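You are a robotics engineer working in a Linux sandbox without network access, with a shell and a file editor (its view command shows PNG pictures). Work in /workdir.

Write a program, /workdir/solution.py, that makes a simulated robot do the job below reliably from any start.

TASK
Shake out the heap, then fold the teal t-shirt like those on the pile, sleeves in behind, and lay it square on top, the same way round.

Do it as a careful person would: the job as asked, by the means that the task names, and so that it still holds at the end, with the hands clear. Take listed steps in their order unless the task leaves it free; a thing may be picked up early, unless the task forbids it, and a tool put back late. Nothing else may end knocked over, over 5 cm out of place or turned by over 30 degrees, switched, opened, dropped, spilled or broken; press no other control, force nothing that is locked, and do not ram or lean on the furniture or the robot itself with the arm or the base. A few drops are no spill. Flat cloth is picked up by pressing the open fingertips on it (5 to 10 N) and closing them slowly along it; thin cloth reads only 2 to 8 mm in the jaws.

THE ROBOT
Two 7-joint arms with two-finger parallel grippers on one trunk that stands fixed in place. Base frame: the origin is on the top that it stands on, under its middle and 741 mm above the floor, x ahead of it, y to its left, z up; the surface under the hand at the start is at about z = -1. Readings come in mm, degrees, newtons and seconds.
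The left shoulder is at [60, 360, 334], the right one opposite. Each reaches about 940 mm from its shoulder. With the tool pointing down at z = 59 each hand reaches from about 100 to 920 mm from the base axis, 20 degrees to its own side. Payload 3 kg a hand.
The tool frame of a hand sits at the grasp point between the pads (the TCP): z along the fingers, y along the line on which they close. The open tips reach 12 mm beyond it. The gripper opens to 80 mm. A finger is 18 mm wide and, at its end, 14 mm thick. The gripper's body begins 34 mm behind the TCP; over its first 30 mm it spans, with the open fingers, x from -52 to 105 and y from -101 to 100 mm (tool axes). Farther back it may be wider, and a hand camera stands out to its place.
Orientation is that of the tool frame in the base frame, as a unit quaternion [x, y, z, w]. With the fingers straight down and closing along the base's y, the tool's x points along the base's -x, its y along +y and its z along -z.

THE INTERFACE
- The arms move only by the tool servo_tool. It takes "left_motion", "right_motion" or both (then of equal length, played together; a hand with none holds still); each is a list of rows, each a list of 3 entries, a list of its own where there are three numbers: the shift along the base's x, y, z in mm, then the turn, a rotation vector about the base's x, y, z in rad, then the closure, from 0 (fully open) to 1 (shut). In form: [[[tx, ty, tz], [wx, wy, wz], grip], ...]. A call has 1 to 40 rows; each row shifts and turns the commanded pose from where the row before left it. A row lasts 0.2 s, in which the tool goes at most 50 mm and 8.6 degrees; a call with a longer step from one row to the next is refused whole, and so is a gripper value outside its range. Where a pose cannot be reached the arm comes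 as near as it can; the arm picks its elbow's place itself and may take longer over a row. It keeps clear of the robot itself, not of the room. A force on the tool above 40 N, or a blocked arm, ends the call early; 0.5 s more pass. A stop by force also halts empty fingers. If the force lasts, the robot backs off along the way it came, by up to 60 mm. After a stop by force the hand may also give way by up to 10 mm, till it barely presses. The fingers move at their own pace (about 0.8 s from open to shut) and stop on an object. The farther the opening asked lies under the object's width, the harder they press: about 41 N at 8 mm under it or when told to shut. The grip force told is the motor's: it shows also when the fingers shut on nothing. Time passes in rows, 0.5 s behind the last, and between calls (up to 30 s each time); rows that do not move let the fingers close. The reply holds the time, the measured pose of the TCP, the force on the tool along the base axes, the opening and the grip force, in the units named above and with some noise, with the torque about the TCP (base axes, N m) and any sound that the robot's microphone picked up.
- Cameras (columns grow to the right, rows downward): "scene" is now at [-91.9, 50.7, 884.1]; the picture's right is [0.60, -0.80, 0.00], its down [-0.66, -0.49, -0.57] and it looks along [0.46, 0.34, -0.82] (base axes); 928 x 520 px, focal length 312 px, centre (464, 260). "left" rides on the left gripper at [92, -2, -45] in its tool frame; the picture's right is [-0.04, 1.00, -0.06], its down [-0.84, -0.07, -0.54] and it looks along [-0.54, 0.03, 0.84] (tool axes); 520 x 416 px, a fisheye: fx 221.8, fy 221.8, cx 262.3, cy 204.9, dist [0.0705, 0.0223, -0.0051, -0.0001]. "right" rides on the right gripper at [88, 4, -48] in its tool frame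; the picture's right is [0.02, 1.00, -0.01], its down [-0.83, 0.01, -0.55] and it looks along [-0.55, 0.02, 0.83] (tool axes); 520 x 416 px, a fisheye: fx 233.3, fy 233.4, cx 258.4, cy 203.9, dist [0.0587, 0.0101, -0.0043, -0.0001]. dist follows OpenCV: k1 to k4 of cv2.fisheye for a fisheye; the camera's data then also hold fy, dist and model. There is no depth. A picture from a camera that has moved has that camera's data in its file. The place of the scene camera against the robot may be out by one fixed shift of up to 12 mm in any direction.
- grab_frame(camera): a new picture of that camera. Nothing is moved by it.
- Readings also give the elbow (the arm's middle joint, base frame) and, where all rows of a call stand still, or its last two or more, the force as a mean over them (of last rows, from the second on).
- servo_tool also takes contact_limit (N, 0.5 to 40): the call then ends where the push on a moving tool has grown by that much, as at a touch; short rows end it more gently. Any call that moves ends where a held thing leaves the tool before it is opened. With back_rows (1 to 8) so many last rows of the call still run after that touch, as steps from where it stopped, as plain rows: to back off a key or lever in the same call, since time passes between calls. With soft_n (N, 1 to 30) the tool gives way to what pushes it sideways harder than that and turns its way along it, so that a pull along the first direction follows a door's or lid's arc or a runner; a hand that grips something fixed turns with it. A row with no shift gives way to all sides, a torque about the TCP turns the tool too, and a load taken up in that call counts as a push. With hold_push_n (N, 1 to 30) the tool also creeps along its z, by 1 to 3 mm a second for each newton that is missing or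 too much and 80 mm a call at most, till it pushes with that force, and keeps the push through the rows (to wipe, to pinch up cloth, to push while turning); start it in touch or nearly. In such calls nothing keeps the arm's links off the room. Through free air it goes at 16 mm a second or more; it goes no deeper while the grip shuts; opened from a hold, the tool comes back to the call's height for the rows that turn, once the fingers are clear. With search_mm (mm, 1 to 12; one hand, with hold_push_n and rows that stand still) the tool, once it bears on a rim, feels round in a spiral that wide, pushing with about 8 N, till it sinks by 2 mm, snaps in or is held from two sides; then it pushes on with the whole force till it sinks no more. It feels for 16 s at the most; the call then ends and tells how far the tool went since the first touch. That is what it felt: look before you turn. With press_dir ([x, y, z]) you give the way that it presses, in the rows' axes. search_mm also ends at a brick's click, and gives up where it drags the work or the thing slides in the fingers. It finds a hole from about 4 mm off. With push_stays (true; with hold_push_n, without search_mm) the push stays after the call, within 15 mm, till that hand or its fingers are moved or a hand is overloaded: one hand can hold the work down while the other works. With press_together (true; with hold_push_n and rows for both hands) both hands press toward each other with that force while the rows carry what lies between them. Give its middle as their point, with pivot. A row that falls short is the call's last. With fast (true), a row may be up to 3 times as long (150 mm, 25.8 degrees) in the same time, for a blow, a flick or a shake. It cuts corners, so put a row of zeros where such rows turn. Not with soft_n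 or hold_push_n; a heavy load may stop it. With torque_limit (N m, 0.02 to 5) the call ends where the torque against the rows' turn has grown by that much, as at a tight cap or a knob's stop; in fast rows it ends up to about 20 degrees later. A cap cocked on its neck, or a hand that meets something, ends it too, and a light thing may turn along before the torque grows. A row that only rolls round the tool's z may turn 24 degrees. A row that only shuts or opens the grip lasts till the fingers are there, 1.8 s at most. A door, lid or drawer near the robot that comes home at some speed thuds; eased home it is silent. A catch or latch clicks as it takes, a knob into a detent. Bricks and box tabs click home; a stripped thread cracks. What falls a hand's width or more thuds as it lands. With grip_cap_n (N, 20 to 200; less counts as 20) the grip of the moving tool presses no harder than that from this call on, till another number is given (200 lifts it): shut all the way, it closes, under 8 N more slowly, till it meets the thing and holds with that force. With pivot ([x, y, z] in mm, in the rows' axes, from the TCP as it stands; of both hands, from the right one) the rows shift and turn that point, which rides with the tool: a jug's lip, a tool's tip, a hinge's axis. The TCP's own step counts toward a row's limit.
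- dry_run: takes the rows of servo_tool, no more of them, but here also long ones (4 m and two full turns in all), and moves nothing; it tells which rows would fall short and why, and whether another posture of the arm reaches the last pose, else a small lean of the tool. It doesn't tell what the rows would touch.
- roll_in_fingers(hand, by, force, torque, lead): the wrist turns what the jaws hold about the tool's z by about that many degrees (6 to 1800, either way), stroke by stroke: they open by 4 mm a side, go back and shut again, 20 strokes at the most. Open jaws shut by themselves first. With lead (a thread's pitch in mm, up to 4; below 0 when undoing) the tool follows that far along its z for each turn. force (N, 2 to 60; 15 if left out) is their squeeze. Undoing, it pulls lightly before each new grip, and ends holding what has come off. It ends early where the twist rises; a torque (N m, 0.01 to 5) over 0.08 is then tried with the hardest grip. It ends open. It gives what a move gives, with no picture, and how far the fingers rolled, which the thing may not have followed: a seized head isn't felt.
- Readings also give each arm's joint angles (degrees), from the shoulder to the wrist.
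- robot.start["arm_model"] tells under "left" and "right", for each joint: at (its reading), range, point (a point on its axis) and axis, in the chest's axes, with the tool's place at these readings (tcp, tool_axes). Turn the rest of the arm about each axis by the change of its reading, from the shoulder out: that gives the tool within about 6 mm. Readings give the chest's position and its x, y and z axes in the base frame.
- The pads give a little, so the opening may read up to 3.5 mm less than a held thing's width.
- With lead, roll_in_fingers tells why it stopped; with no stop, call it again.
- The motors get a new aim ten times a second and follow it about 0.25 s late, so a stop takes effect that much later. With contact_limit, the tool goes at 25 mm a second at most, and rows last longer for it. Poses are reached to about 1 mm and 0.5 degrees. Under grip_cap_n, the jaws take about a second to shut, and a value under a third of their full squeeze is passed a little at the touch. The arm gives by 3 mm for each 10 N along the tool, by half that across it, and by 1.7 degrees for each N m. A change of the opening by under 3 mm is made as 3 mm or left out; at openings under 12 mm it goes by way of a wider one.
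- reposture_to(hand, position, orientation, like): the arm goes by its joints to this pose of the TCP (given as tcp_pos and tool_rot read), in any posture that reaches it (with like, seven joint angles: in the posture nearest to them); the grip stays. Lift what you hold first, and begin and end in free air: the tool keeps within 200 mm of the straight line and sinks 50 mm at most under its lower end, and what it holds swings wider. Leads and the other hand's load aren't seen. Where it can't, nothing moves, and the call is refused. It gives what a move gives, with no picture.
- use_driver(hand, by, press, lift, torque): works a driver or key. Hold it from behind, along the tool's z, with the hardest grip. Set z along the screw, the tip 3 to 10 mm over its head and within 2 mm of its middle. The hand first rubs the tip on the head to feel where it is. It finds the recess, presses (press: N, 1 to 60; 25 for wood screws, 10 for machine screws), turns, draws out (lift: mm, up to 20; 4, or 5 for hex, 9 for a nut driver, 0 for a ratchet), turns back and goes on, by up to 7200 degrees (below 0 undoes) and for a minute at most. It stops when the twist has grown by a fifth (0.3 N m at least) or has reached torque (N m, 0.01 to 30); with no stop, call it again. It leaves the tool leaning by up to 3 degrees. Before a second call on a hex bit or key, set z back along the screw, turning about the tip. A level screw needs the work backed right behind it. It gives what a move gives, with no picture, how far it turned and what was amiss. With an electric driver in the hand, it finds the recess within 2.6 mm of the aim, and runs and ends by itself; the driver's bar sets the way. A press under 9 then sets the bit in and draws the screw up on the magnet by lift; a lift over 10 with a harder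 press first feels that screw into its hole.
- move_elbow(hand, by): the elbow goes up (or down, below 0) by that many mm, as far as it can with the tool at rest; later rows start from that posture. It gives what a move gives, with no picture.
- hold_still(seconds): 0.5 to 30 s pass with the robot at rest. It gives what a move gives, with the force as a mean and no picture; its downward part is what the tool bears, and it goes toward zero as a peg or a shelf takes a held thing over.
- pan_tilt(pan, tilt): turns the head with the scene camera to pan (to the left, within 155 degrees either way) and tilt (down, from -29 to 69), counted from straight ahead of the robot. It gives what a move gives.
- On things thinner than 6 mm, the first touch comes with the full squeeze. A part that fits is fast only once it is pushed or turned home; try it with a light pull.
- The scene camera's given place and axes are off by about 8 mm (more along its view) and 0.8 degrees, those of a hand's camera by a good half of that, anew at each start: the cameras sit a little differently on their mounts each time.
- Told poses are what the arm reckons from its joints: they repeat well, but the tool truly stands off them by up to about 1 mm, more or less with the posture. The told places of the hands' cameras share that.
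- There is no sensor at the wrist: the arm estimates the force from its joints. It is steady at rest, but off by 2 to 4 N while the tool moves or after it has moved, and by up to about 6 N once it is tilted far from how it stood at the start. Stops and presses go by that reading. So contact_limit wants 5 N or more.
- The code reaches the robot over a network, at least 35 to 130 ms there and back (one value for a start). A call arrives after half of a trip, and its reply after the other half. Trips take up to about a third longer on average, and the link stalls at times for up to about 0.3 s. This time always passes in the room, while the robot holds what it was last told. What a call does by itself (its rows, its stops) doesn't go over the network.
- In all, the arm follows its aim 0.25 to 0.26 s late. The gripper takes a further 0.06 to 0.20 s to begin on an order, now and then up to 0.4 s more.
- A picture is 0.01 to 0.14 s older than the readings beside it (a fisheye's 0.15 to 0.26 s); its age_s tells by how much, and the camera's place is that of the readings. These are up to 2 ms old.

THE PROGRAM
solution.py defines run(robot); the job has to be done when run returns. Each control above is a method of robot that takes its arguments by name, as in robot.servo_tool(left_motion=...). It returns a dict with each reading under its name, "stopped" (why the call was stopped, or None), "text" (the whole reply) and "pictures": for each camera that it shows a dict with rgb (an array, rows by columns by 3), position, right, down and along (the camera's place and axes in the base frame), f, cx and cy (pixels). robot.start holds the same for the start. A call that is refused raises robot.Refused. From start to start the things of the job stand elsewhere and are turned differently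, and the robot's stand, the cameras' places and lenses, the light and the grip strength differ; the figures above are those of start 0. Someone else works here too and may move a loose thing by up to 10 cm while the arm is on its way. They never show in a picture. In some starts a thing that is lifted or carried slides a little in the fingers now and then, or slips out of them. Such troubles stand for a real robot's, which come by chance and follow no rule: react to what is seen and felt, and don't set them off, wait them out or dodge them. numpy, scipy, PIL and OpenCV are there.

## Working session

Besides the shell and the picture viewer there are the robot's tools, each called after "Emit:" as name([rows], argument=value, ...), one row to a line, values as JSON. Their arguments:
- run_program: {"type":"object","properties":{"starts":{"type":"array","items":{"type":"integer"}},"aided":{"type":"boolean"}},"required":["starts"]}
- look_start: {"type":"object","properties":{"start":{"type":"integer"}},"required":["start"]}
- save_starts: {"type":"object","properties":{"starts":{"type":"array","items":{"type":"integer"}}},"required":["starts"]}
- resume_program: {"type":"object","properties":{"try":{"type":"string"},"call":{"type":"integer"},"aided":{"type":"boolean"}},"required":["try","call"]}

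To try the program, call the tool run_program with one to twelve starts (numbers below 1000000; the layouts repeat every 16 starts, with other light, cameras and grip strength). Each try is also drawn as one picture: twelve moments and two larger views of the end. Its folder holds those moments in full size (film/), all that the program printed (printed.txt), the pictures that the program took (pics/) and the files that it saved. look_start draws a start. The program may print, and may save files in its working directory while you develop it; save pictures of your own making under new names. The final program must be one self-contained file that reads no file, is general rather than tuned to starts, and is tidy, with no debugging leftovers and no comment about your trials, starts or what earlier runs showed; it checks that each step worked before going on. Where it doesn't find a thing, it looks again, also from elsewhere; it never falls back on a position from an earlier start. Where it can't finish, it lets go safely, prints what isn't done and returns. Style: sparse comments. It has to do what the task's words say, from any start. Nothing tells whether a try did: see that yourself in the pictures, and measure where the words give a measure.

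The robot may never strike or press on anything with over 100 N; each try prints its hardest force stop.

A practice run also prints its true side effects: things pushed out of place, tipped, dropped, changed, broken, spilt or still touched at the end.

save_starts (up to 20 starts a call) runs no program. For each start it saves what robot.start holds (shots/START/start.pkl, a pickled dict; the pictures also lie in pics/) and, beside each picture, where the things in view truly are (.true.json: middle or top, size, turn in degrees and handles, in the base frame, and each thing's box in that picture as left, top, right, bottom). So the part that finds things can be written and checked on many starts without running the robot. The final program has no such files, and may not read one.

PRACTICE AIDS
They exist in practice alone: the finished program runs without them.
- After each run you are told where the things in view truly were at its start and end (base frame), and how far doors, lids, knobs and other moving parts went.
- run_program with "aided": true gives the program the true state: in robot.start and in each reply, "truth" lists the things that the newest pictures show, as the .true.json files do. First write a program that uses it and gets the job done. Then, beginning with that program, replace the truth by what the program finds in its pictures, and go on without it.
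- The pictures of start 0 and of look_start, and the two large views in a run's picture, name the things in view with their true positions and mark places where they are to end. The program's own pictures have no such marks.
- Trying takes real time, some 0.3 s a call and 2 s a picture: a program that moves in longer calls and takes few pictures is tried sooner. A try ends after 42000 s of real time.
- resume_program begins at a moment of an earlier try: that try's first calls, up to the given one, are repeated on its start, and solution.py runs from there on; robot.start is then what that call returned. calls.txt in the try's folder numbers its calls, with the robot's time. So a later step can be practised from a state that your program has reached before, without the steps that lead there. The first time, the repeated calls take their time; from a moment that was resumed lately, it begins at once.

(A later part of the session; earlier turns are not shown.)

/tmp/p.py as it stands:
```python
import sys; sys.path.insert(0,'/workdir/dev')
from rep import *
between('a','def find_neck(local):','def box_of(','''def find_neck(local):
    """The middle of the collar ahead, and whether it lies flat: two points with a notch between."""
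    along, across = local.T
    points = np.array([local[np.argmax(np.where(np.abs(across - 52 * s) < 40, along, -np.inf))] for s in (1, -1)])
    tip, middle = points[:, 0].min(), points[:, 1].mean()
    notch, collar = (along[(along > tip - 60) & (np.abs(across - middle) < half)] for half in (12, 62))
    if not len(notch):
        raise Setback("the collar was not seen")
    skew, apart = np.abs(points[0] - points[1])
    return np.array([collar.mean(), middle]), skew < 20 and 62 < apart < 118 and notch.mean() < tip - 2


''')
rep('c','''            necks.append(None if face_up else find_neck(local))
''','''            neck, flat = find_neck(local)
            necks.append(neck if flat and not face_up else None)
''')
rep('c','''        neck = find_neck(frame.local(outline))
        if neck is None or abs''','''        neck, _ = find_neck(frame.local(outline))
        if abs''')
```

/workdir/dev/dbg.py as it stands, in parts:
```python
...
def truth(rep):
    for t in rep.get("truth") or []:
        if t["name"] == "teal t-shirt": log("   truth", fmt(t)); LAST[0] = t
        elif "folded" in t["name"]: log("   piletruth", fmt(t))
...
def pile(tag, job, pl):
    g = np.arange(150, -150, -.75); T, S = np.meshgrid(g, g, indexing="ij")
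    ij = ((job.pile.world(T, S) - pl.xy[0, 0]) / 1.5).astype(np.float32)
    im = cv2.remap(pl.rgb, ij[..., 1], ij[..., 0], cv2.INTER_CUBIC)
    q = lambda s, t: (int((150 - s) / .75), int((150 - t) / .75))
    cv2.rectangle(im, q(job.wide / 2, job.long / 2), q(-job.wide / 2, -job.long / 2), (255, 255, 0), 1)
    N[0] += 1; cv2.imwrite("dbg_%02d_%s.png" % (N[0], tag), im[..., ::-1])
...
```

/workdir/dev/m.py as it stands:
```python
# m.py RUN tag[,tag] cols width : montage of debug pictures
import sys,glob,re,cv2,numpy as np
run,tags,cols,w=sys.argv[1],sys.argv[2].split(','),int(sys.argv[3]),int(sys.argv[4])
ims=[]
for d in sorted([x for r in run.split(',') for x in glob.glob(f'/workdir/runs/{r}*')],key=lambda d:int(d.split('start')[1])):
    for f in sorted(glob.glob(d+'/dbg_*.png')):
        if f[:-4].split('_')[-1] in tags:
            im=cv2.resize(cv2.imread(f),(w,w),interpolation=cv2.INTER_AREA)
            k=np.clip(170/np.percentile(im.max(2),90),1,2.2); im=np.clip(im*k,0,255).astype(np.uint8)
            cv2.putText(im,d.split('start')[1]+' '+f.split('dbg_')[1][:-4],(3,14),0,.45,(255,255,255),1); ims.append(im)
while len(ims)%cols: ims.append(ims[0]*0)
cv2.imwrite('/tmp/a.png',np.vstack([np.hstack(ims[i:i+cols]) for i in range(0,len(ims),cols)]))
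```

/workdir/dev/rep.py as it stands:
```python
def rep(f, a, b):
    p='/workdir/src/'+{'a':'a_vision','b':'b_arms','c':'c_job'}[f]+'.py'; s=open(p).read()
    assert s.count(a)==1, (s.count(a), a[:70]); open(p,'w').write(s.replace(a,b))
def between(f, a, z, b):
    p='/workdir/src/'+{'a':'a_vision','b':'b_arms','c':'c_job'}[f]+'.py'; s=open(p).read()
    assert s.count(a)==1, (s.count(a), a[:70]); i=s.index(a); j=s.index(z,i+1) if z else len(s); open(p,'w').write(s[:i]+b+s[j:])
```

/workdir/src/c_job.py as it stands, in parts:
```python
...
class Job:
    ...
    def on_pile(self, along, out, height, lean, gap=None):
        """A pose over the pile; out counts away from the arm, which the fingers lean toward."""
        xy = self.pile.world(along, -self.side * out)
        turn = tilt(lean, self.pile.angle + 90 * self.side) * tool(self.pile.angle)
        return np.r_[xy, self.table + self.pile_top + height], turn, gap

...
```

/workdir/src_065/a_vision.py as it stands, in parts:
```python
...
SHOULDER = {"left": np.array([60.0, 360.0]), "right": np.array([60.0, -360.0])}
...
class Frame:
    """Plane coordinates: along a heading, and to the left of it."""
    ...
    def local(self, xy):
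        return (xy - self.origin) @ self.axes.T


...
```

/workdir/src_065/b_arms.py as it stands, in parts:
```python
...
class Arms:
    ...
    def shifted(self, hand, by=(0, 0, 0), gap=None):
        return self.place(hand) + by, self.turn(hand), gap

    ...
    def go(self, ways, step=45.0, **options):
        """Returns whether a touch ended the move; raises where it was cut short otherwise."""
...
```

View /workdir/runs/066_start110/film.png

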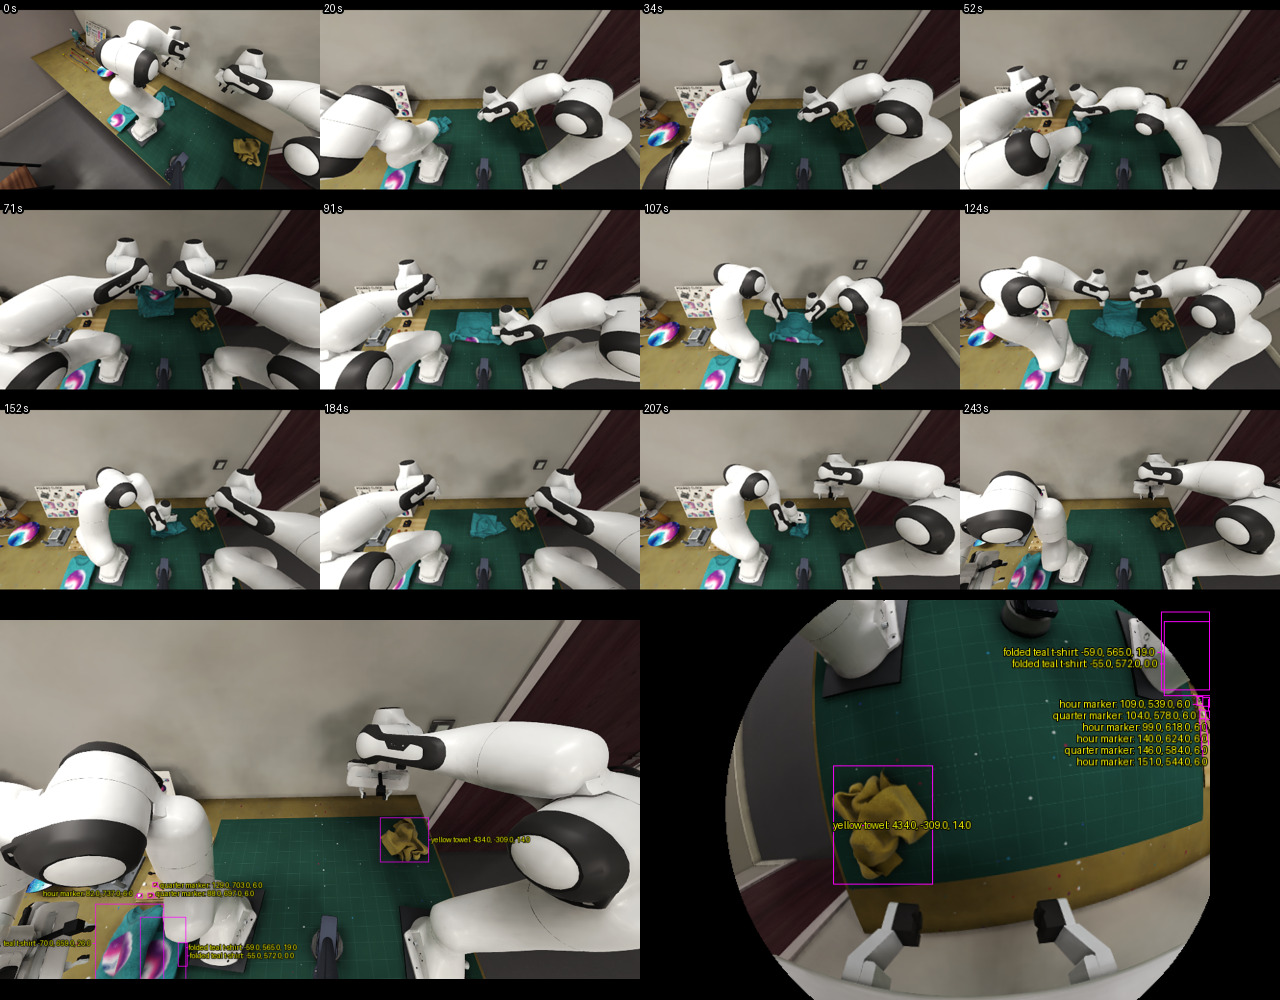

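```bash
cd /workdir; for s in 110 107; do d=runs/066_start$s; echo == $d; grep -A40 "^crease" $d/log.txt | grep -v -E "VAR|piletruth" | cut -c1-230 | head -32; done; python3 dev/r.py 066
```

```text
== runs/066_start110
crease 73.1 [117.7, 237.2]
  .travel<park t=184/737 r[357, -319, 321] g79.9 f[1, 0, -2] q[8, -46, 0, 161, 0, 66, -1] 
  .travel<pinch t=190/740 l[356, -154, 105] g43.9 f[0, 0, 1] q[38, 29, 22, 117, -18, 37, -92] 
  .pinch<lay_over t=193/757 l[351, -133, 6] g2.6 f[0, -1, 2] q[41, 40, 17, 118, -25, 25, -86] 
  .lay_over<fold_second_side t=195/779 l[358, 64, 50] g2.6 f[0, -2, 1] q[18, 18, 22, 150, -26, 15, -126] 
  .fold_second_side<run t=197/793 l[360, 59, 18] g2.6 f[0, 0, 1] q[34, 26, 12, 138, -32, 34, -104] 
  .fold_second_side<run t=200/824 l[358, 105, 10] g79.9 f[0, -1, 0] q[18, 25, 12, 154, -37, -2, -114] 
  .fold_second_side<run t=205/880 l[357, 104, 14] g9.2 f[0, -1, 2] q[17, 24, 12, 154, -37, -2, -114] 
  .travel<look t=207/908 r[424, -121, 314] g79.9 f[0, 0, 1] q[15, -7, 14, 126, 12, 80, 24] 
   truth corners (97,80,5)(-100,85,9)(-97,-58,-3)(113,-62,-6) top 49 own (90,-52,12)(56,64,5)(23,-26,17)(8,43,10) neck (106,-7,-8) open 0.22
packet 219.9 161.9
  .stack<run t=212/954 l[360, 39, 272] g9.2 f[0, -1, 0] q[-10, -28, 55, 146, 36, 52, -159] 
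  .travel<lay_on_pile t=218/1031 l[-71, 657, 284] g8.6 f[1, 0, 0] q[-116, -38, 2, 162, 2, 56, -107] 
  .lay_on_pile<stack t=220/1062 l[-53, 488, 192] g8.2 f[-1, -1, -2] q[-119, -10, 5, 160, -13, 90, -98] 
  .lay_on_pile<stack t=224/1117 l[-62, 604, 64] g8.2 f[0, -3, 1] q[-120, 14, 8, 150, -12, 59, -93] 
  .lay_on_pile<stack t=225/1129 l[-62, 603, 64] g48.2 f[0, -3, 1] q[-120, 14, 8, 150, -12, 58, -93] 
  .lay_on_pile<stack t=226/1143 l[-68, 672, 133] g48.5 f[0, -1, 0] q[-118, 3, 8, 147, -7, 60, -96] 
  .travel<look t=231/1151 l[10, 673, 237] g79.9 f[0, -3, -1] q[-124, -17, 20, 148, 12, 76, 7] 
straighten left [-123.6, -16.6, 20.0, 148.2, 12.3, 75.5, 7.4] [-91.0, -16.0, -12.3, 148.4, 4.8, 74.3, 14.8]
   truth corners (-94,165,-3)(-93,6,40)(104,9,43)(113,158,-3) top 65 own (97,126,5)(56,29,45)(26,134,-9)(15,48,38) neck (108,87,18) open 0.24
  .travel<look t=236/1154 l[-86, 619, 238] g79.9 f[0, -2, 0] q[-98, -20, -21, 151, -6, 76, 6] 
straighten left [-98.3, -19.7, -20.9, 150.7, -5.7, 76.1, 5.7] [-115.9, -18.5, -3.5, 150.8, -1.0, 75.8, 0.8]
   truth corners (-94,165,-3)(-93,6,40)(104,9,43)(113,158,-3) top 65 own (97,126,5)(56,29,45)(26,134,-9)(15,48,38) neck (108,87,18) open 0.24
error 3.0
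SETBACK the shirt is not on the pile Traceback (most recent call last):
  File "solution.py", line 1057, in run
    steps[at][0]()
    ~~~~~~~~~~~~^^
  File "solution.py", line 1031, in square_up
    out = self.inspect()[1]
          ~~~~~~~~~~~~^^
  File "solution.py", line 991, in inspect
== runs/066_start107
crease 78.9 [123.0, 233.4]
  .travel<park t=210/901 r[357, -318, 321] g80.0 f[0, 0, 2] q[8, -46, 0, 161, 0, 66, 0] 
  .travel<pinch t=216/904 l[376, -72, 105] g43.6 f[-1, -1, -1] q[34, 21, 19, 130, -13, 30, -96] 
  .pinch<lay_over t=219/918 l[368, -53, 8] g2.8 f[0, -2, -1] q[39, 33, 12, 130, -22, 18, -89] 
  .lay_over<fold_second_side t=221/935 l[364, 155, 52] g2.8 f[0, -1, -1] q[15, 12, 14, 160, -20, 9, -137] 
  .fold_second_side<run t=223/953 l[365, 150, 17] g2.8 f[-2, 0, 5] q[32, 20, 3, 149, -33, 27, -107] 
  .fold_second_side<run t=226/986 l[359, 196, 9] g80.0 f[-1, 0, 11] q[13, 22, 3, 161, -38, -8, -120] 
  .fold_second_side<run t=231/1036 l[359, 195, 13] g11.0 f[1, -2, 3] q[9, 22, 6, 162, -40, -8, -120] 
  .travel<look t=234/1073 r[431, -42, 316] g80.0 f[-1, 1, 1] q[18, 1, 18, 117, 12, 79, 32] 
   truth corners (113,51,-1)(-107,61,17)(-99,-83,19)(108,-78,-2) top 65 own (83,-49,4)(55,-23,9)(12,-32,18)(-21,0,10) neck (108,-22,-7) open 0.21
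packet 218.1 149.7
  .stack<run t=238/1130 l[366, 129, 269] g10.8 f[0, 0, 0] q[-96, 40, 130, 155, -32, 51, -114] 
  .travel<lay_on_pile t=243/1185 l[158, 755, 282] g10.0 f[-1, 0, -1] q[-164, 99, 115, 142, -76, 111, -58] 
t: 243.2
left_tcp_pos: [157.6, 755.2, 282.5]
left_tool_rot: [0.313, 0.95, 0.014, 0.005]
left_contact_force: [-0.8, -0.5, -1.1]
left_moment: [0.03, -0.05, -0.16]
left_finger_gap: 10.0
left_grip_force: 35.8
left_joint angles: [-163.7, 98.6, 115.4, 141.8, -75.9, 110.9, -57.7]
left_elbow: [-223.8, 520.8
SETBACK an arm fell short of its pose Traceback (most recent call last):
  File "solution.py", line 1057, in run
    steps[at][0]()
    ~~~~~~~~~~~~^^
  File "solution.py", line 971, in stack
    self.lay_on_pile()
    ~~~~~~~~~~~~~~~~^^
  File "solution.py", line 979, in lay_on_pile
    self.travel(left=self.hover("left", self.on_pile(0, 90, 260, 0), 0))
    ~~~~~~~~~~~^^^^^^^^^^^^^^^^^^^^^^^^^^^^^^^^^^^^^^^^^^^^^^^^^^^^^^^^^
== 104 pin=72 bite=8
    chk100/0 taut199 taut202 slv[229,249] neck[220,6] c1=78[105,241] !!SETBACK an arm fell short of its pose 
== 105 pin=72 bite=8
    chk93/0 taut207 taut202 slv[241,232] neck[211,8] c1=79[100,240] !!SETBACK an arm fell short of its pose 
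== 106 pin=72 bite=14 pinz=15
    chk100/0 taut211 taut216 slv[235,236] neck[214,14] c1=73[117,232] pk214x152
    print 8 -31 shown 87 over 18 top 39 | (-101,45)(-113,-99)(90,-104)(81,51) top 78 tip(2,60) neck(84,-43)
    print 5 3 shown 93 over 11 top 32 | (-107,74)(-112,-87)(88,-86)(73,75) top 67 tip(0,56) neck(86,-14)
    print 3 3 shown 95 over 9 top 21 | (-111,77)(-114,-86)(85,-83)(72,78) top 53 tip(0,58) neck(87,-12)
== 107 pin=72 bite=14 pinz=12
    chk83/0 taut206 taut209 slv[245,213] neck[218,-6] c1=78[123,233] pk218x149 !!SETBACK an arm fell short of its pose 
== 108 pin=80 bite=8 pinz=15
    chk92/0 taut205 taut205 slv[253,226] neck[217,-2] c1=76[109,245] pk217x175
    print 10 -12 shown 97 over 23 top 34 | (-107,71)(-99,-87)(106,-90)(85,78) top 82 tip(23,42) neck(98,0)
    print 13 5 shown 93 over 25 top 27 | (-108,80)(-99,-82)(107,-81)(85,90) top 75 tip(24,43) neck(100,13)
    print 13 6 shown 97 over 23 top 18 | (-109,85)(-100,-83)(107,-81)(87,94) top 56 tip(24,44) neck(103,15)
== 109 pin=80 bite=8
    chk95/0 taut200 taut197 slv[218,241] neck[216,7] c1=77[103,241] !!SETBACK an arm fell short of its pose 
== 110 pin=80 bite=14 pinz=15
    chk64/0 taut203 taut206 slv[244,229] neck[219,4] c1=73[117,237] pk219x161 !!SETBACK the shirt is not on the pile 
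== 111 pin=80 bite=14
    chk100/0 taut200 taut204 slv[221,250] neck[216,5] c1=77[114,238] !!SETBACK an arm fell short of its pose 
```

```bash
cd /workdir; sed -n '/def fold_second_side/,/def inspect/p' src_065/c_job.py; python3 dev/r.py 065 | cut -c1-200
```

```text
    def fold_second_side(self):
        """Lays the second cuff so near the first fold that one pinch holds both."""
        local = self.shirt.local(self.folded_outline(10))
        along, out = local[:, 0], self.side * local[:, 1]
        crease = np.median(out[(out > 0) & (along > 60) & (along < 160)])
        cuff = local[np.argmax(0.3 * along - out)]
        note("crease", crease, cuff)  # DBG
        if not (50 < crease < 115 and 170 < abs(cuff[1]) < 280):
            raise Rumpled("the first side did not fold over")
        beyond = abs(cuff[1]) - 38 - 2 * (self.wide - 14 - crease)
        self.lay_over(cuff, np.clip(beyond, crease - 100, crease - dbg.var("inside", 56)), 36, dbg.var("up2", 14))
        self.girth = crease + abs(cuff[1]) - 10  # from the first fold round to the second cuff

    def lay_over(self, cuff, beyond, height, climb):
        """Lays one side over by its cuff, which is let go that far beyond the middle."""
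        arms, frame, side = self.arms, self.shirt, np.sign(cuff[1])
        inward = frame.angle - 90 * side
        hand = "left" if unit(inward)[1] < 0 else "right"
        square, skew = wrap(frame.angle, 180), 15 * side
        along = cuff[0] - 23
        self.park("right" if hand == "left" else "left")
        self.pinch({hand: (self.grip_pose(hand, frame.world(along, cuff[1] - 28 * side), square + skew), inward)})
        start = frame.local(arms.place(hand)[:2])
        end = np.array([along - 5, -side * beyond])
        arms.go({hand: [self.pose(hand, frame.world(*(start + k * (end - start))),
                                  16 + k * (height - 16) + 85 * np.sin(np.pi * k), square + skew * (1 - 1.8 * k))
                        for k in np.linspace(0.1, 1, 10)]})
        arms.go({hand: [arms.shifted(hand, gap=32)]})
        sweep = np.r_[35 * unit(inward), climb]
        arms.go({hand: [arms.shifted(hand, by) for by in (sweep / 2, sweep, sweep + (0, 0, 90))]})

    # ---- stacking

    def on_pile(self, along, out, height, lean, gap=None):
        """A pose over the pile; out counts away from the arm, which the fingers lean toward."""
        xy = self.pile.world(along, -self.side * out)
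        turn = tilt(lean, self.pile.angle + 90 * self.side) * tool(self.pile.angle)
        return np.r_[xy, self.table + self.pile_top + height], turn, gap

    def stack(self):
        """Takes the packet by one side, through the cuff, and turns it over onto the pile."""
        arms, side = self.arms, self.side
        frame, long, wide = box_of(self.folded_outline(12), self.shirt.angle)
        note("packet", frame.origin, frame.angle, long, wide)  # DBG
        if not (abs(long - self.long) < 35 and abs(wide - self.wide) < 42):
            raise Rumpled("the sides did not fold square")
        self.park("right")
        if not self.locate_pile(self.pile_level()[0]):
            self.measure_pile()
        dbg.FRAME[:] = self.pile.origin, self.pile.angle  # DBG
        jaws = np.clip(2 * wide - self.girth + 24, dbg.var("minjaws", 62), 78)
        note("jaws", jaws)  # DBG
        across = side * (wide / 2 + 4 - jaws / 2)
        turn = tilt(8, frame.angle - 90 * side) * tool(frame.angle)
        at = lambda inward, z, gap=None: (np.r_[frame.world(0, across - side * inward), self.table + z], turn, gap)
        self.travel(left=self.hover("left", at(0, 20, jaws), 110))
        arms.go({"left": [at(0, z) for z in (60, 38, 32, 26, 22, 20)]
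                 + [at(0, 20 + 3 * k, jaws * (1 - k)) for k in (*np.linspace(0, 1, 9)[1:], 1)]})
        if not arms.holds("left"):
            raise Setback("the fingers missed the folded shirt")
        arms.go({"left": [self.hover("left", at(*p), 0) for p in ((2, 50), (14, 85), (36, 120), (61, 145), (70, 280))]})
        self.lay_on_pile()

    def lay_on_pile(self):
        """Sets the hanging edge on the pile's near side and tips the held edge over to the far side."""
        def way(*stops):
            return {"left": [self.on_pile(dbg.var("skew", 0.07) * out - 2, out, z, lean) for out, z, lean in stops]}

        arms = self.arms
        self.travel(left=self.hover("left", self.on_pile(0, 90, 260, 0), 0))
        arms.go(way((4, 230, 35), (-26, 210, 45), (-56, 190, 55), (-81, 170, 60)))
        arms.state = self.robot.hold_still(seconds=0.8)
        arms.go(way((-81, 142, 60), (-81, 125, 60), (-68, 117, 60), (-46, 112, 60), (-21, 102, 58),
                    (4, 85, 54), (19, 67, 50), (29, 52, 46), (34, 41, 42)))
        arms.go({"left": [arms.shifted("left", gap=48)]})
        arms.go(way((54, 45, 40), (84, 52, 40), (104, 110, 30)))

    def inspect(self):
== 92 mess=0 full=1
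    chk94/0 taut197 taut191 slv[208,183] neck[223,-0] c1=83[162,183] pk222x156 jaws78
    print 33 -43 shown 57 over 19 top 55 | (-91,34)(-75,-89)(91,-112)(18,94) top 113 tip(22,85) neck(86,-63)
    print 25 7 shown 67 over 6 top 49 | (-86,78)(-82,-61)(79,-84)(105,57) top 99 tip(22,89) neck(91,-5)
    print 16 9 shown 79 over 6 top 29 | (-95,82)(-85,-64)(78,-84)(106,61) top 77 tip(25,91) neck(96,-7)
== 93 mess=0 full=1
    chk96/0 taut206 taut201 slv[228,231] neck[216,-0] c1=82[113,243] pk218x179 jaws67
    print 1 -54 shown 95 over 29 top 36 | (-105,39)(-110,-104)(118,-100)(80,49) top 94 tip(10,49) neck(98,-52)
    print 1 -8 shown 98 over 16 top 36 | (-110,-90)(100,-88)(89,75)(-105,83) top 69 tip(12,54) neck(99,-6)
    print -0 -7 shown 97 over 13 top 22 | (-109,85)(-110,-90)(99,-88)(89,78) top 55 tip(10,54) neck(101,-5)
== 94 mess=0 full=1
    chk98/0 taut206 taut206 slv[237,208] neck[223,-4] c1=87[131,219] pk225x172 jaws71
    print 15 -58 shown 63 over 24 top 50 | (-99,40)(-95,-83)(111,-99)(46,116) top 92 tip(53,110) neck(96,-61)
    print 8 -5 shown 90 over 25 top 42 | (-106,80)(-97,-56)(106,-66)(87,80) top 75 tip(53,110) neck(99,0)
    print 8 -4 shown 97 over 19 top 23 | (-109,85)(-107,-50)(109,-67)(92,83) top 51 tip(52,111) neck(104,1)
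== 95 mess=1 full=0
    chk94/0 taut228 taut231 chk100/0 taut227 taut225 slv[274,154]N slv[276,161]N slv[275,162]N taut167 taut168 !!SETBACK the collar and sleeves did not lie flat  !!SETBACK an arm fell short of its pos
== 96 mess=1 full=0
    chk94/0 taut227 taut232 chk91/0 taut240 taut239 slv[241,246]N neck[233,-1] c1=88[139,251] pk235x184 jaws63
    print 26 -71 shown 84 over 30 top 33 | (-100,28)(-100,-118)(121,-122)(86,41) top 83 tip(21,33) neck(110,-59)
    print 26 -25 shown 97 over 31 top 26 | (-100,72)(-97,-113)(115,-105)(90,84) top 77 tip(20,33) neck(116,-19)
    print 25 -20 shown 96 over 25 top 18 | (-103,78)(-98,-109)(115,-103)(91,90) top 61 tip(20,33) neck(117,-16)
== 97 mess=0 full=0
    chk83/0 taut202 taut204 slv[226,242] neck[216,6] c1=84[112,244] pk220x173 jaws62
    print 3 -58 shown 88 over 30 top 40 | (-103,31)(-105,-102)(116,-110)(93,35) top 100 tip(13,55) neck(100,-60)
    print 3 -10 shown 98 over 16 top 38 | (-100,76)(-111,-79)(102,-86)(94,61) top 73 tip(13,58) neck(98,-9)
    print 0 -9 shown 99 over 10 top 24 | (-104,78)(-110,-79)(101,-85)(96,66) top 57 tip(14,59) neck(99,-9)
== 98 mess=0 full=0
    chk98/0 taut204 taut203 slv[216,242] neck[215,9] c1=80[132,234] pk214x167 jaws62
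    print 17 -74 shown 77 over 29 top 32 | (-96,-114)(104,-116)(84,31)(-102,14) top 81 tip(10,43) neck(99,-65)
    print 17 -15 shown 95 over 19 top 27 | (-103,63)(-85,-94)(111,-69)(81,90) top 72 tip(6,69) neck(101,-7)
    print 17 -14 shown 97 over 16 top 17 | (-105,68)(-85,-94)(115,-64)(80,96) top 58 tip(4,71) neck(103,-4)
== 99 mess=0 full=0
    chk96/0 taut201 taut198 slv[245,218] neck[215,-4] c1=75[126,243] pk216x181 jaws78
    print 14 -33 shown 85 over 24 top 36 | (-99,49)(-101,-93)(113,-92)(96,57) top 98 tip(24,40) neck(99,-26)
    print 9 -8 shown 95 over 15 top 32 | (-105,72)(-107,-82)(108,-85)(93,75) top 77 tip(22,41) neck(101,0)
    print 7 -5 shown 96 over 13 top 19 | (-103,85)(-109,-82)(105,-84)(93,79) top 55 tip(21,41) neck(103,2)
== 100 mess=0 full=0
    chk87/0 taut199 taut201 slv[223,247] neck[215,6] c1=81[113,248] pk218x192 jaws78
    print -1 -59 shown 93 over 34 top 32 | (-93,61)(-109,-113)(110,-109)(77,50) top 83 tip(-7,39) neck(91,-63)
    print -0 -36 shown 98 over 23 top 30 | (-104,68)(-116,-93)(96,-105)(83,65) top 69 tip(-8,36) neck(92,-39)
    print -5 -33 shown 98 over 19 top 19 | (-111,70)(-118,-98)(91,-105)(78,72) top 59 tip(-9,37) neck(91,-34) !!BAD
== 101 mess=0 full=0
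    chk100/0 taut196 taut197 slv[224,238] neck[226,12] c1=75[118,242] pk228x176 jaws68
    print 24 -49 shown 58 over 21 top 54 | (-105,30)(-89,-74)(107,-106)(43,109) top 97 tip(52,100) neck(94,-58)
    print 22 -0 shown 75 over 17 top 45 | (-110,60)(-79,-64)(96,-87)(88,76) top 88 tip(49,100) neck(97,-20)
    print 12 -6 shown 84 over 13 top 25 | (-92,-63)(110,-76)(91,76)(-116,63) top 70 tip(50,101) neck(99,-24)
== 102 mess=0 full=0
    chk67/0 taut200 taut199 slv[235,230] neck[220,5] c1=99[137,255] pk219x206 jaws78
    print 12 -87 shown 63 over 39 top 46 | (-81,61)(-107,-98)(122,-126)(71,40) top 84 tip(11,45) neck(103,-86)
    print 15 -22 shown 94 over 19 top 38 | (-97,88)(-100,-68)(110,-95)(106,67) top 77 tip(12,46) neck(105,-17)
    print 14 9 shown 97 over 39 top 20 | (-96,118)(-107,-55)(108,-76)(107,95) top 54 tip(11,48) neck(107,11) !!BAD
== 103 mess=0 full=0
    chk98/0 taut199 taut190 taut200 taut199 slv[231,235] neck[223,-3] c1=79[132,243] pk225x175 jaws62
    print 10 -54 shown 94 over 30 top 37 | (-107,43)(-116,-109)(106,-115)(83,43) top 80 tip(10,51) neck(100,-52)
    print 11 -11 shown 95 over 24 top 32 | (-109,76)(-115,-92)(100,-90)(99,65) top 71 tip(11,56) neck(102,-8)
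    print 8 -9 shown 95 over 19 top 21 | (-106,85)(-115,-92)(100,-89)(99,69) top 56 tip(11,57) neck(104,-8)
```

```bash
cd /workdir; python3 dev/m.py 066 packet 4 300; cp /tmp/a.png /tmp/b.png; ls runs/066_start110/pics | tail -5; tail -22 runs/066_start110/calls.txt; for s in 106 108; do grep -A12 "^packet" runs/066_start$s/log.txt | grep -v -E "VAR|truth" | cut -c1-150 | head -6;  grep -B3 "^packet" runs/066_start$s/log.txt | grep " truth"; done
```

```text
128_right.png
141_left.json
141_left.png
145_left.json
145_left.png
100 207.4 s servo_tool
101 208.5 s hold_still
102 208.5 s grab_frame
103 211.6 s servo_tool
104 217.5 s servo_tool
105 220.1 s servo_tool
106 221.4 s hold_still
107 223.8 s servo_tool
108 224.9 s servo_tool
109 226.5 s servo_tool
110 231.4 s servo_tool
111 233.1 s reposture_to
112 234.1 s hold_still
113 234.1 s grab_frame
114 236.0 s servo_tool
115 237.2 s reposture_to
116 238.3 s hold_still
117 238.3 s grab_frame
118 239.5 s servo_tool
119 240.2 s servo_tool
120 241.9 s servo_tool
121 242.7 s servo_tool
packet 214.8 152.0
  .stack<run t=224/1130 l[364, 37, 271] g10.9 f[0, -1, 1] q[-9, -25, 53, 145, 33, 50, -158] 
  .travel<lay_on_pile t=232/1219 l[-110, 742, 286] g10.4 f[2, -2, -1] q[-109, -19, -5, 146, -2, 53, -100] 
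  .lay_on_pile<stack t=235/1258 l[-82, 574, 197] g10.1 f[0, 0, 0] q[-107, 3, -7, 143, -11, 94, -97] 
  .lay_on_pile<stack t=239/1313 l[-99, 687, 69] g10.1 f[0, -2, 2] q[-109, 23, -3, 132, -6, 67, -96] 
  .lay_on_pile<stack t=240/1327 l[-99, 687, 69] g48.1 f[0, -2, 1] q[-109, 22, -3, 133, -6, 66, -96] 
   truth corners (94,66,5)(-110,69,2)(-101,-74,16)(109,-48,-4) top 45 own (83,-35,-1)(63,46,8)(8,-39,28)(16,40,13) neck (97,1,-8) open 0.20
packet 217.8 175.0
  .stack<run t=224/1057 l[364, 28, 279] g12.5 f[0, 0, 1] q[-9, -25, 54, 144, 32, 52, -157] 
  .travel<lay_on_pile t=231/1141 l[-27, 746, 292] g11.2 f[0, 2, -2] q[-106, -24, 3, 150, 1, 54, -94] 
  .lay_on_pile<stack t=233/1170 l[-3, 576, 200] g10.6 f[-1, -1, 2] q[-104, -1, 0, 147, -3, 94, -92] 
  .lay_on_pile<stack t=237/1222 l[-16, 692, 72] g10.6 f[0, -1, 2] q[-104, 20, 2, 136, -2, 66, -90] 
  .lay_on_pile<stack t=238/1236 l[-16, 691, 72] g47.5 f[-1, -1, 2] q[-104, 20, 2, 137, -2, 65, -90] 
   truth corners (97,82,8)(-105,85,22)(-95,-76,9)(104,-64,0) top 64 own (85,-56,11)(71,44,8)(17,-27,21)(5,39,19) neck (102,-9,0) open 0.23
```

View /tmp/b.png

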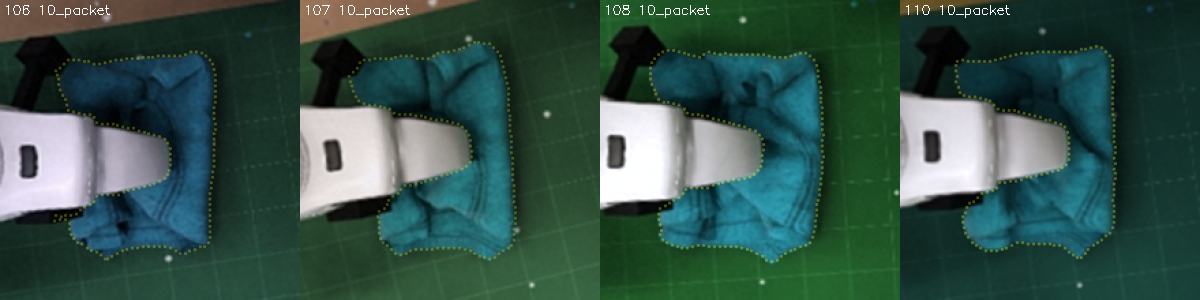

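```bash
cd /workdir; cat dev/build.sh; grep -E "^(pile|survey)" runs/066_start110/log.txt; grep -A60 "^crease" runs/066_start110/log.txt | grep piletruth | head -2
cat > /tmp/tail.py <<'EOF'


def run(robot):
    j = Job(robot); arms = j.arms
    L = open("/workdir/runs/066_start110/log.txt").read().splitlines()
    j.table = float([l for l in L if l.startswith("survey")][0].split()[1])
    v = [float(x) for x in re.findall(r"-?\d+\.\d+", [l for l in L if l.startswith("pile ")][-1])]
    j.pile = Frame(v[2:4], v[4]); j.long, j.wide, j.pile_top = v[5:8]; j.side = np.sign(j.pile.local(SHOULDER["left"])[1])
    arms.asked["left"] = 0
    dbg.FRAME[:] = j.pile.origin, j.pile.angle
    def way(*stops):
        return {"left": [j.on_pile(0.07 * out - 2, out, z, lean) for out, z, lean in stops]}
    def snap():
        dbg.truth(arms.state)
        for c in ("left", "scene"):
            if c in arms.state["pictures"]: arms.state["pictures"][c]["rgb"].mean()
    arms.go(way((-81, 142, 60), (-81, 125, 60), (-68, 117, 60), (-46, 112, 60), (-21, 102, 58),
                (4, 85, 54), (19, 67, 50), (29, 52, 46), (34, 41, 42))); snap()
    arms.go({"left": [arms.shifted("left", gap=48)]}); snap()
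    for s in ((54, 45, 40), (84, 52, 40), (104, 110, 30)):
        arms.go(way(s)); snap()
EOF
cat src/a_vision.py src/b_arms.py src/c_job.py /tmp/tail.py > solution.py
```

```text
cd /workdir && cat src/a_vision.py src/b_arms.py src/c_job.py > solution.py && python3 -c "import ast;ast.parse(open('/workdir/solution.py').read())"
survey -9.4 wall 8.0 539.1
pile [-43.8, 4.6] [-57.7, 569.1] 8.5 210.8 184.8 32.0
pile [-42.3, 4.4] [-57.6, 569.1] 8.6 211.4 185.3 32.0
   piletruth corners (-115,64,18)(-116,-74,17)(85,-98,25)(87,88,25) top 30
   piletruth corners (-113,-62,1)(86,-95,7)(96,89,7)(-106,75,2) top 10
```

Emit:
resume_program(try="066_start110", call=106, aided=true)

```text
start 110: the program ran to its end; ended at 228 s after 5 calls; force stops 0; side effects: none; picture: runs/067_start110/film.png
truly, at the start (base frame, mm): teal t-shirt middle [290.0, 431.0, 22.0], its own corners (two of the hem, then the upper outer ends) [[212.0, 418.0, -8.0], [283.0, 434.0, -8.0], [351.0, 339.0, -9.0], [227.0, 501.0, -9.0]], the middle of its top edge [376.0, 419.0, -5.0], 20% lying open; centre cap middle [237.0, 627.0, 9.0], turned 98.0 degrees; clock movement middle [299.0, 711.0, 22.0], turned -82.0 degrees; hour hand middle [189.0, 606.0, 7.0], turned -172.0 degrees; dial nut middle [229.0, 686.0, 8.0], turned 98.0 degrees; hour marker middle [151.0, 544.0, 6.0], turned 98.0 degrees; clock parts board middle [213.0, 654.0, -1.0], turned -82.0 degrees
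truly, at the end (base frame, mm): teal t-shirt middle [-70.0, 659.0, 26.0], its own corners (two of the hem, then the upper outer ends) [[19.0, 711.0, 3.0], [-6.0, 608.0, 46.0], [-52.0, 705.0, -9.0], [-49.0, 619.0, 39.0]], the middle of its top edge [36.0, 672.0, 17.0], 24% lying open; folded teal t-shirt middle [-59.0, 565.0, 19.0]; folded teal t-shirt middle [-55.0, 572.0, 0.0]; quarter marker middle [88.0, 697.0, 6.0], turned 98.0 degrees; hour marker middle [99.0, 618.0, 6.0], turned 98.0 degrees; quarter marker middle [104.0, 578.0, 6.0], turned 98.0 degrees; hour marker middle [140.0, 624.0, 6.0], turned 98.0 degrees; hour marker middle [109.0, 539.0, 6.0], turned 98.0 degrees; quarter marker middle [146.0, 584.0, 6.0], turned 98.0 degrees; minute hand middle [174.0, 718.0, 7.0], turned -172.0 degrees; hour marker middle [151.0, 544.0, 6.0], turned 98.0 degrees; hour hand middle [189.0, 606.0, 7.0], turned -172.0 degrees; clock parts board middle [213.0, 654.0, -1.0], turned -82.0 degrees; dial nut middle [229.0, 686.0, 8.0], turned 98.0 degrees; rubber washer middle [221.0, 745.0, 6.0], turned 98.0 degrees; centre cap middle [237.0, 627.0, 9.0], turned 98.0 degrees
```

```bash
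cd /workdir; grep -v piletruth runs/067_start110/log.txt | cut -c1-200; ls runs/067_start110/pics; cat dev/p.py; python3 dev/p.py runs/067_start110 4 400 0 999
```

```text
  .run<<module> t=224/937 l[-63, 603, 63] g8.2 f[-1, -2, 1] q[-120, 14, 8, 150, -13, 59, -93] 
   truth corners (-90,37,69)(-104,-88,42)(96,-85,48)(95,40,39) top 90 own (86,24,49)(45,-72,46)(16,40,56)(3,-48,38) neck (92,-26,34) open 0.20
  .run<<module> t=225/953 l[-63, 603, 63] g48.2 f[-1, -3, 1] q[-120, 14, 8, 150, -13, 58, -93] 
   truth corners (-92,54,57)(-103,-82,41)(95,-86,45)(96,55,31) top 83 own (89,34,44)(45,-68,45)(22,55,47)(4,-42,39) neck (94,-24,34) open 0.21
  .run<<module> t=226/970 l[-64, 623, 69] g48.2 f[0, -3, 0] q[-120, 14, 8, 148, -11, 59, -93] 
   truth corners (-90,72,59)(-100,-62,42)(98,-67,45)(98,74,30) top 84 own (92,55,45)(47,-47,45)(22,75,52)(6,-21,39) neck (96,-5,34) open 0.21
  .run<<module> t=227/978 l[-66, 653, 74] g48.2 f[-2, -3, -2] q[-118, 16, 8, 143, -10, 62, -93] 
   truth corners (-87,101,59)(-96,-34,43)(102,-36,46)(99,110,29) top 85 own (95,90,43)(51,-17,45)(24,105,58)(9,8,39) neck (99,24,34) open 0.21
  .run<<module> t=228/990 l[-68, 672, 132] g48.5 f[0, -2, -1] q[-118, 2, 8, 147, -7, 59, -96] 
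   truth corners (-95,164,-2)(-92,6,43)(105,11,44)(117,156,7) top 67 own (96,128,3)(56,31,46)(25,133,-9)(16,49,40) neck (106,87,15) open 0.24
# p.py RUNDIR cam cols width from to : montage of raw pictures
import sys,glob,os,cv2,numpy as np
d,cam,cols,w=sys.argv[1],sys.argv[2],int(sys.argv[3]),int(sys.argv[4]); a,b=(map(int,sys.argv[5:7]) if len(sys.argv)>5 else (1,9999))
ims=[]
for f in sorted(glob.glob(f'/workdir/runs/{d}/pics/*_{cam}.png')):
    n=int(os.path.basename(f).split('_')[0])
    if a<=n<=b:
        im=cv2.resize(cv2.imread(f),(w,w*4//5),interpolation=cv2.INTER_AREA)[::-1,::-1].copy()
        cv2.putText(im,os.path.basename(f)[:-4],(3,14),0,.45,(255,255,255),1); ims.append(im)
while len(ims)%cols: ims.append(ims[0]*0)
cv2.imwrite('/tmp/a.png',np.vstack([np.hstack(ims[i:i+cols]) for i in range(0,len(ims),cols)]))ls: cannot access 'runs/067_start110/pics': No such file or directory
Traceback (most recent call last):
  File "/workdir/dev/p.py", line 3, in <module>
    d,cam,cols,w=sys.argv[1],sys.argv[2],int(sys.argv[3]),int(sys.argv[4]); a,b=(map(int,sys.argv[5:7]) if len(sys.argv)>5 else (1,9999))
                                                                            ^^^
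ValueError: not enough values to unpack (expected 2, got 1)
```

View /workdir/runs/067_start110/film.png

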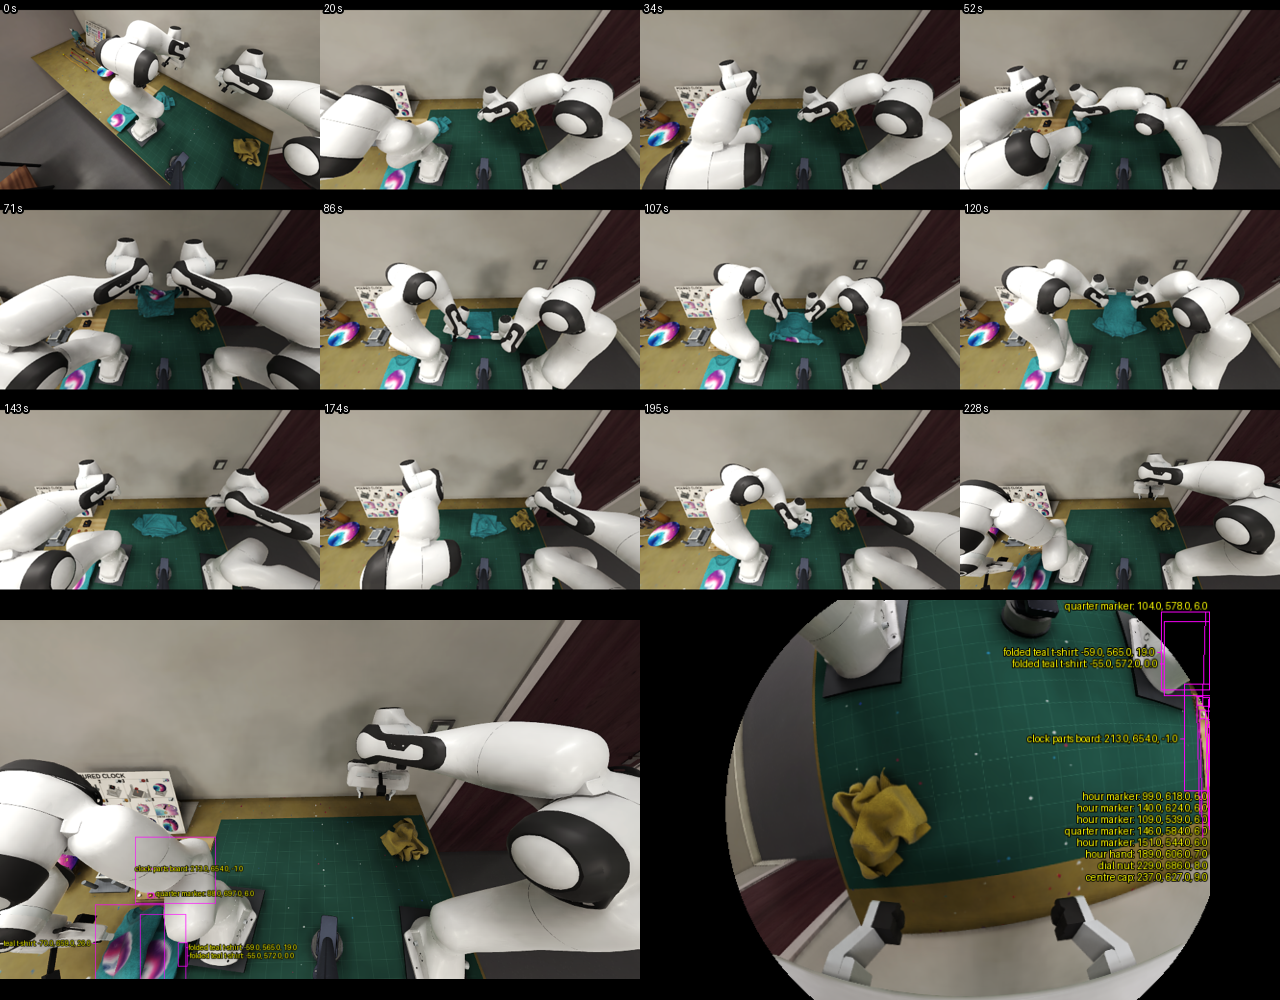

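```bash
cd /workdir; python3 - <<'EOF'
s=open('/tmp/tail.py').read()
s=s.replace('''        for c in ("left", "scene"):
            if c in arms.state["pictures"]: arms.state["pictures"][c]["rgb"].mean()
''','''        robot.grab_frame(camera="left")
''')
open('/tmp/tail.py','w').write(s)
EOF
cat src/a_vision.py src/b_arms.py src/c_job.py /tmp/tail.py > solution.py
```

```text
(no output)
```

Emit:
resume_program(try="066_start110", call=106, aided=true)

```text
start 110: the program ran to its end; ended at 228 s after 10 calls; force stops 0; side effects: none; picture: runs/068_start110/film.png
truly, at the start (base frame, mm): teal t-shirt middle [290.0, 431.0, 22.0], its own corners (two of the hem, then the upper outer ends) [[212.0, 418.0, -8.0], [283.0, 434.0, -8.0], [351.0, 339.0, -9.0], [227.0, 501.0, -9.0]], the middle of its top edge [376.0, 419.0, -5.0], 20% lying open; centre cap middle [237.0, 627.0, 9.0], turned 98.0 degrees; clock movement middle [299.0, 711.0, 22.0], turned -82.0 degrees; hour hand middle [189.0, 606.0, 7.0], turned -172.0 degrees; dial nut middle [229.0, 686.0, 8.0], turned 98.0 degrees; hour marker middle [151.0, 544.0, 6.0], turned 98.0 degrees; clock parts board middle [213.0, 654.0, -1.0], turned -82.0 degrees
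truly, at the end (base frame, mm): teal t-shirt middle [-70.0, 658.0, 26.0], its own corners (two of the hem, then the upper outer ends) [[20.0, 710.0, 5.0], [-6.0, 606.0, 44.0], [-51.0, 705.0, -9.0], [-49.0, 617.0, 38.0]], the middle of its top edge [37.0, 672.0, 19.0], 24% lying open; folded teal t-shirt middle [-59.0, 565.0, 19.0]; folded teal t-shirt middle [-55.0, 572.0, 0.0]; quarter marker middle [88.0, 697.0, 6.0], turned 98.0 degrees; hour marker middle [93.0, 658.0, 6.0], turned 98.0 degrees; hour marker middle [82.0, 737.0, 6.0], turned 98.0 degrees; hour marker middle [99.0, 618.0, 6.0], turned 98.0 degrees; quarter marker middle [104.0, 578.0, 6.0], turned 98.0 degrees; hour marker middle [135.0, 663.0, 6.0], turned 98.0 degrees; hour marker middle [140.0, 624.0, 6.0], turned 98.0 degrees; hour marker middle [109.0, 539.0, 6.0], turned 98.0 degrees; quarter marker middle [146.0, 584.0, 6.0], turned 98.0 degrees; minute hand middle [174.0, 718.0, 7.0], turned -172.0 degrees; hour marker middle [151.0, 544.0, 6.0], turned 98.0 degrees; hour hand middle [189.0, 606.0, 7.0], turned -172.0 degrees; clock parts board middle [213.0, 654.0, -1.0], turned -82.0 degrees
```

```bash
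cd /workdir; grep " truth" runs/068_start110/log.txt | cut -c1-200; python3 dev/p.py 068_start110 left 3 480
```

```text
   truth corners (-90,37,69)(-104,-88,42)(96,-85,48)(95,40,39) top 90 own (86,24,49)(45,-72,46)(16,40,56)(3,-48,38) neck (92,-26,34) open 0.20
   truth corners (-92,55,56)(-103,-82,41)(95,-86,45)(96,55,31) top 83 own (89,34,44)(45,-68,45)(21,55,47)(4,-42,39) neck (94,-24,34) open 0.22
   truth corners (-90,72,58)(-100,-62,42)(97,-67,46)(98,74,30) top 84 own (92,54,45)(47,-47,45)(22,75,52)(6,-21,39) neck (96,-6,34) open 0.21
   truth corners (-87,100,59)(-96,-35,43)(101,-38,46)(99,109,28) top 85 own (95,89,42)(51,-18,45)(24,104,58)(9,8,39) neck (100,23,34) open 0.21
   truth corners (-95,162,-2)(-92,6,42)(105,11,44)(113,159,-3) top 67 own (97,128,2)(56,31,46)(26,133,-9)(15,48,40) neck (107,86,15) open 0.24
```

View /tmp/a.png

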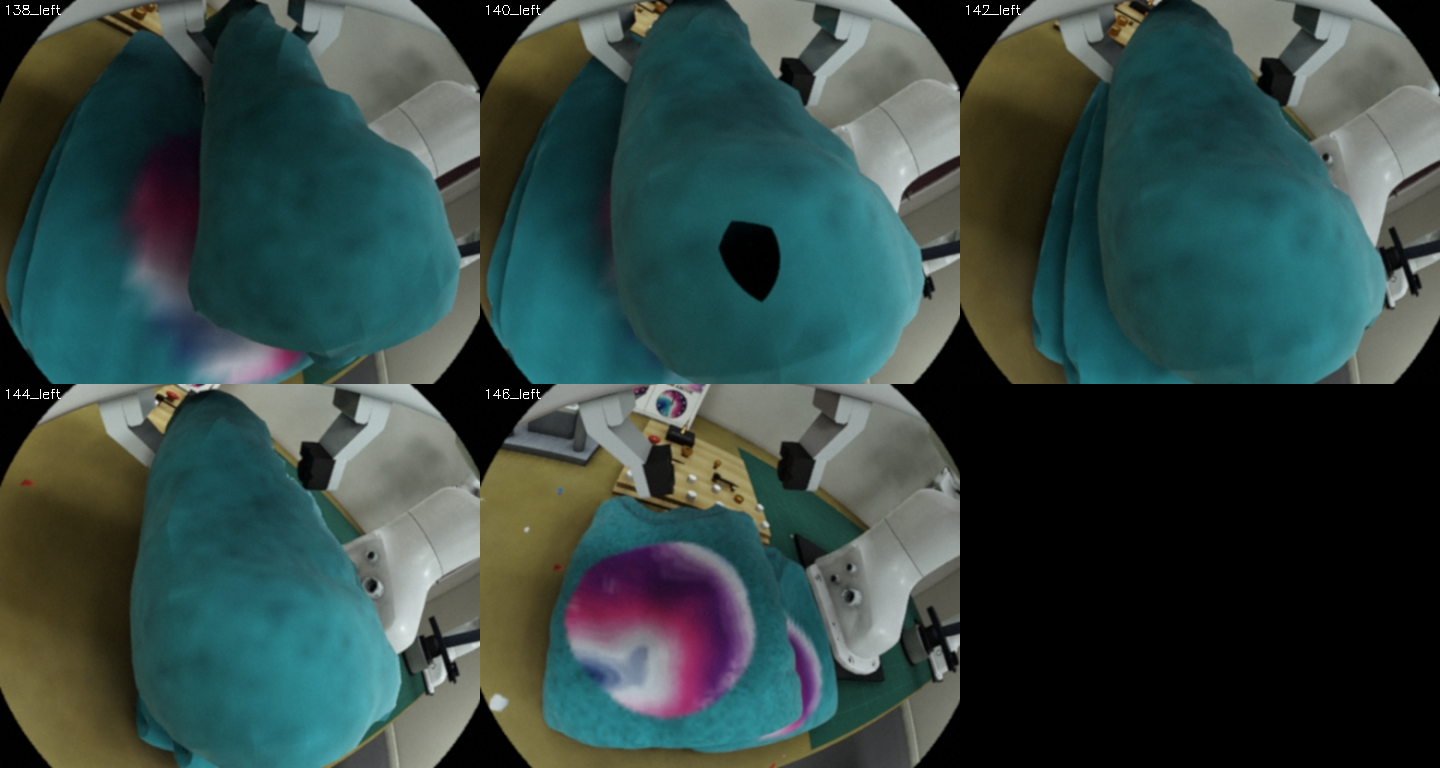

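```bash
cd /workdir; for s in 106 108; do grep hold_still runs/066_start$s/calls.txt | tail -8 | head -3; done
cat > /tmp/tail.py <<'EOF'


def run(robot):
    j = Job(robot); arms = j.arms
    L = open("/workdir/runs/066_start%d/log.txt" % dbg.START).read().splitlines()
    j.table = float([l for l in L if l.startswith("survey")][0].split()[1])
    v = [float(x) for x in re.findall(r"-?\d+\.\d+", [l for l in L if l.startswith("pile ")][-1])]
    j.art = np.array(v[:2]); j.pile = Frame(v[2:4], v[4]); j.long, j.wide, j.pile_top = v[5:8]; j.side = np.sign(j.pile.local(SHOULDER["left"])[1])
    arms.asked["left"] = 0
    dbg.FRAME[:] = j.pile.origin, j.pile.angle
    def way(*stops):
        return {"left": [j.on_pile(0.07 * out - 2, out, *rest) for out, *rest in stops]}
    def snap():
        dbg.truth(arms.state)
        robot.grab_frame(camera="left")
    arms.go(way((-81, 142, 60), (-81, 125, 60), (-68, 117, 60), (-46, 112, 60), (-21, 102, 58),
                (4, 85, 54), (19, 67, 50), (29, 52, 46), (34, 41, 42))); snap()
    arms.go({"left": [arms.shifted("left", gap=48)]}); snap()
    for s in ([(38, 38, 30), (42, 38, 18), (46, 40, 6)], [(56, 50, 0), (60, 110, 0)]):
        arms.go(way(*s)); snap()
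EOF
cat src/a_vision.py src/b_arms.py src/c_job.py /tmp/tail.py > solution.py
```

```text
101 221.9 s hold_still
106 236.4 s hold_still
111 246.7 s hold_still
101 221.1 s hold_still
106 234.7 s hold_still
111 244.7 s hold_still
```

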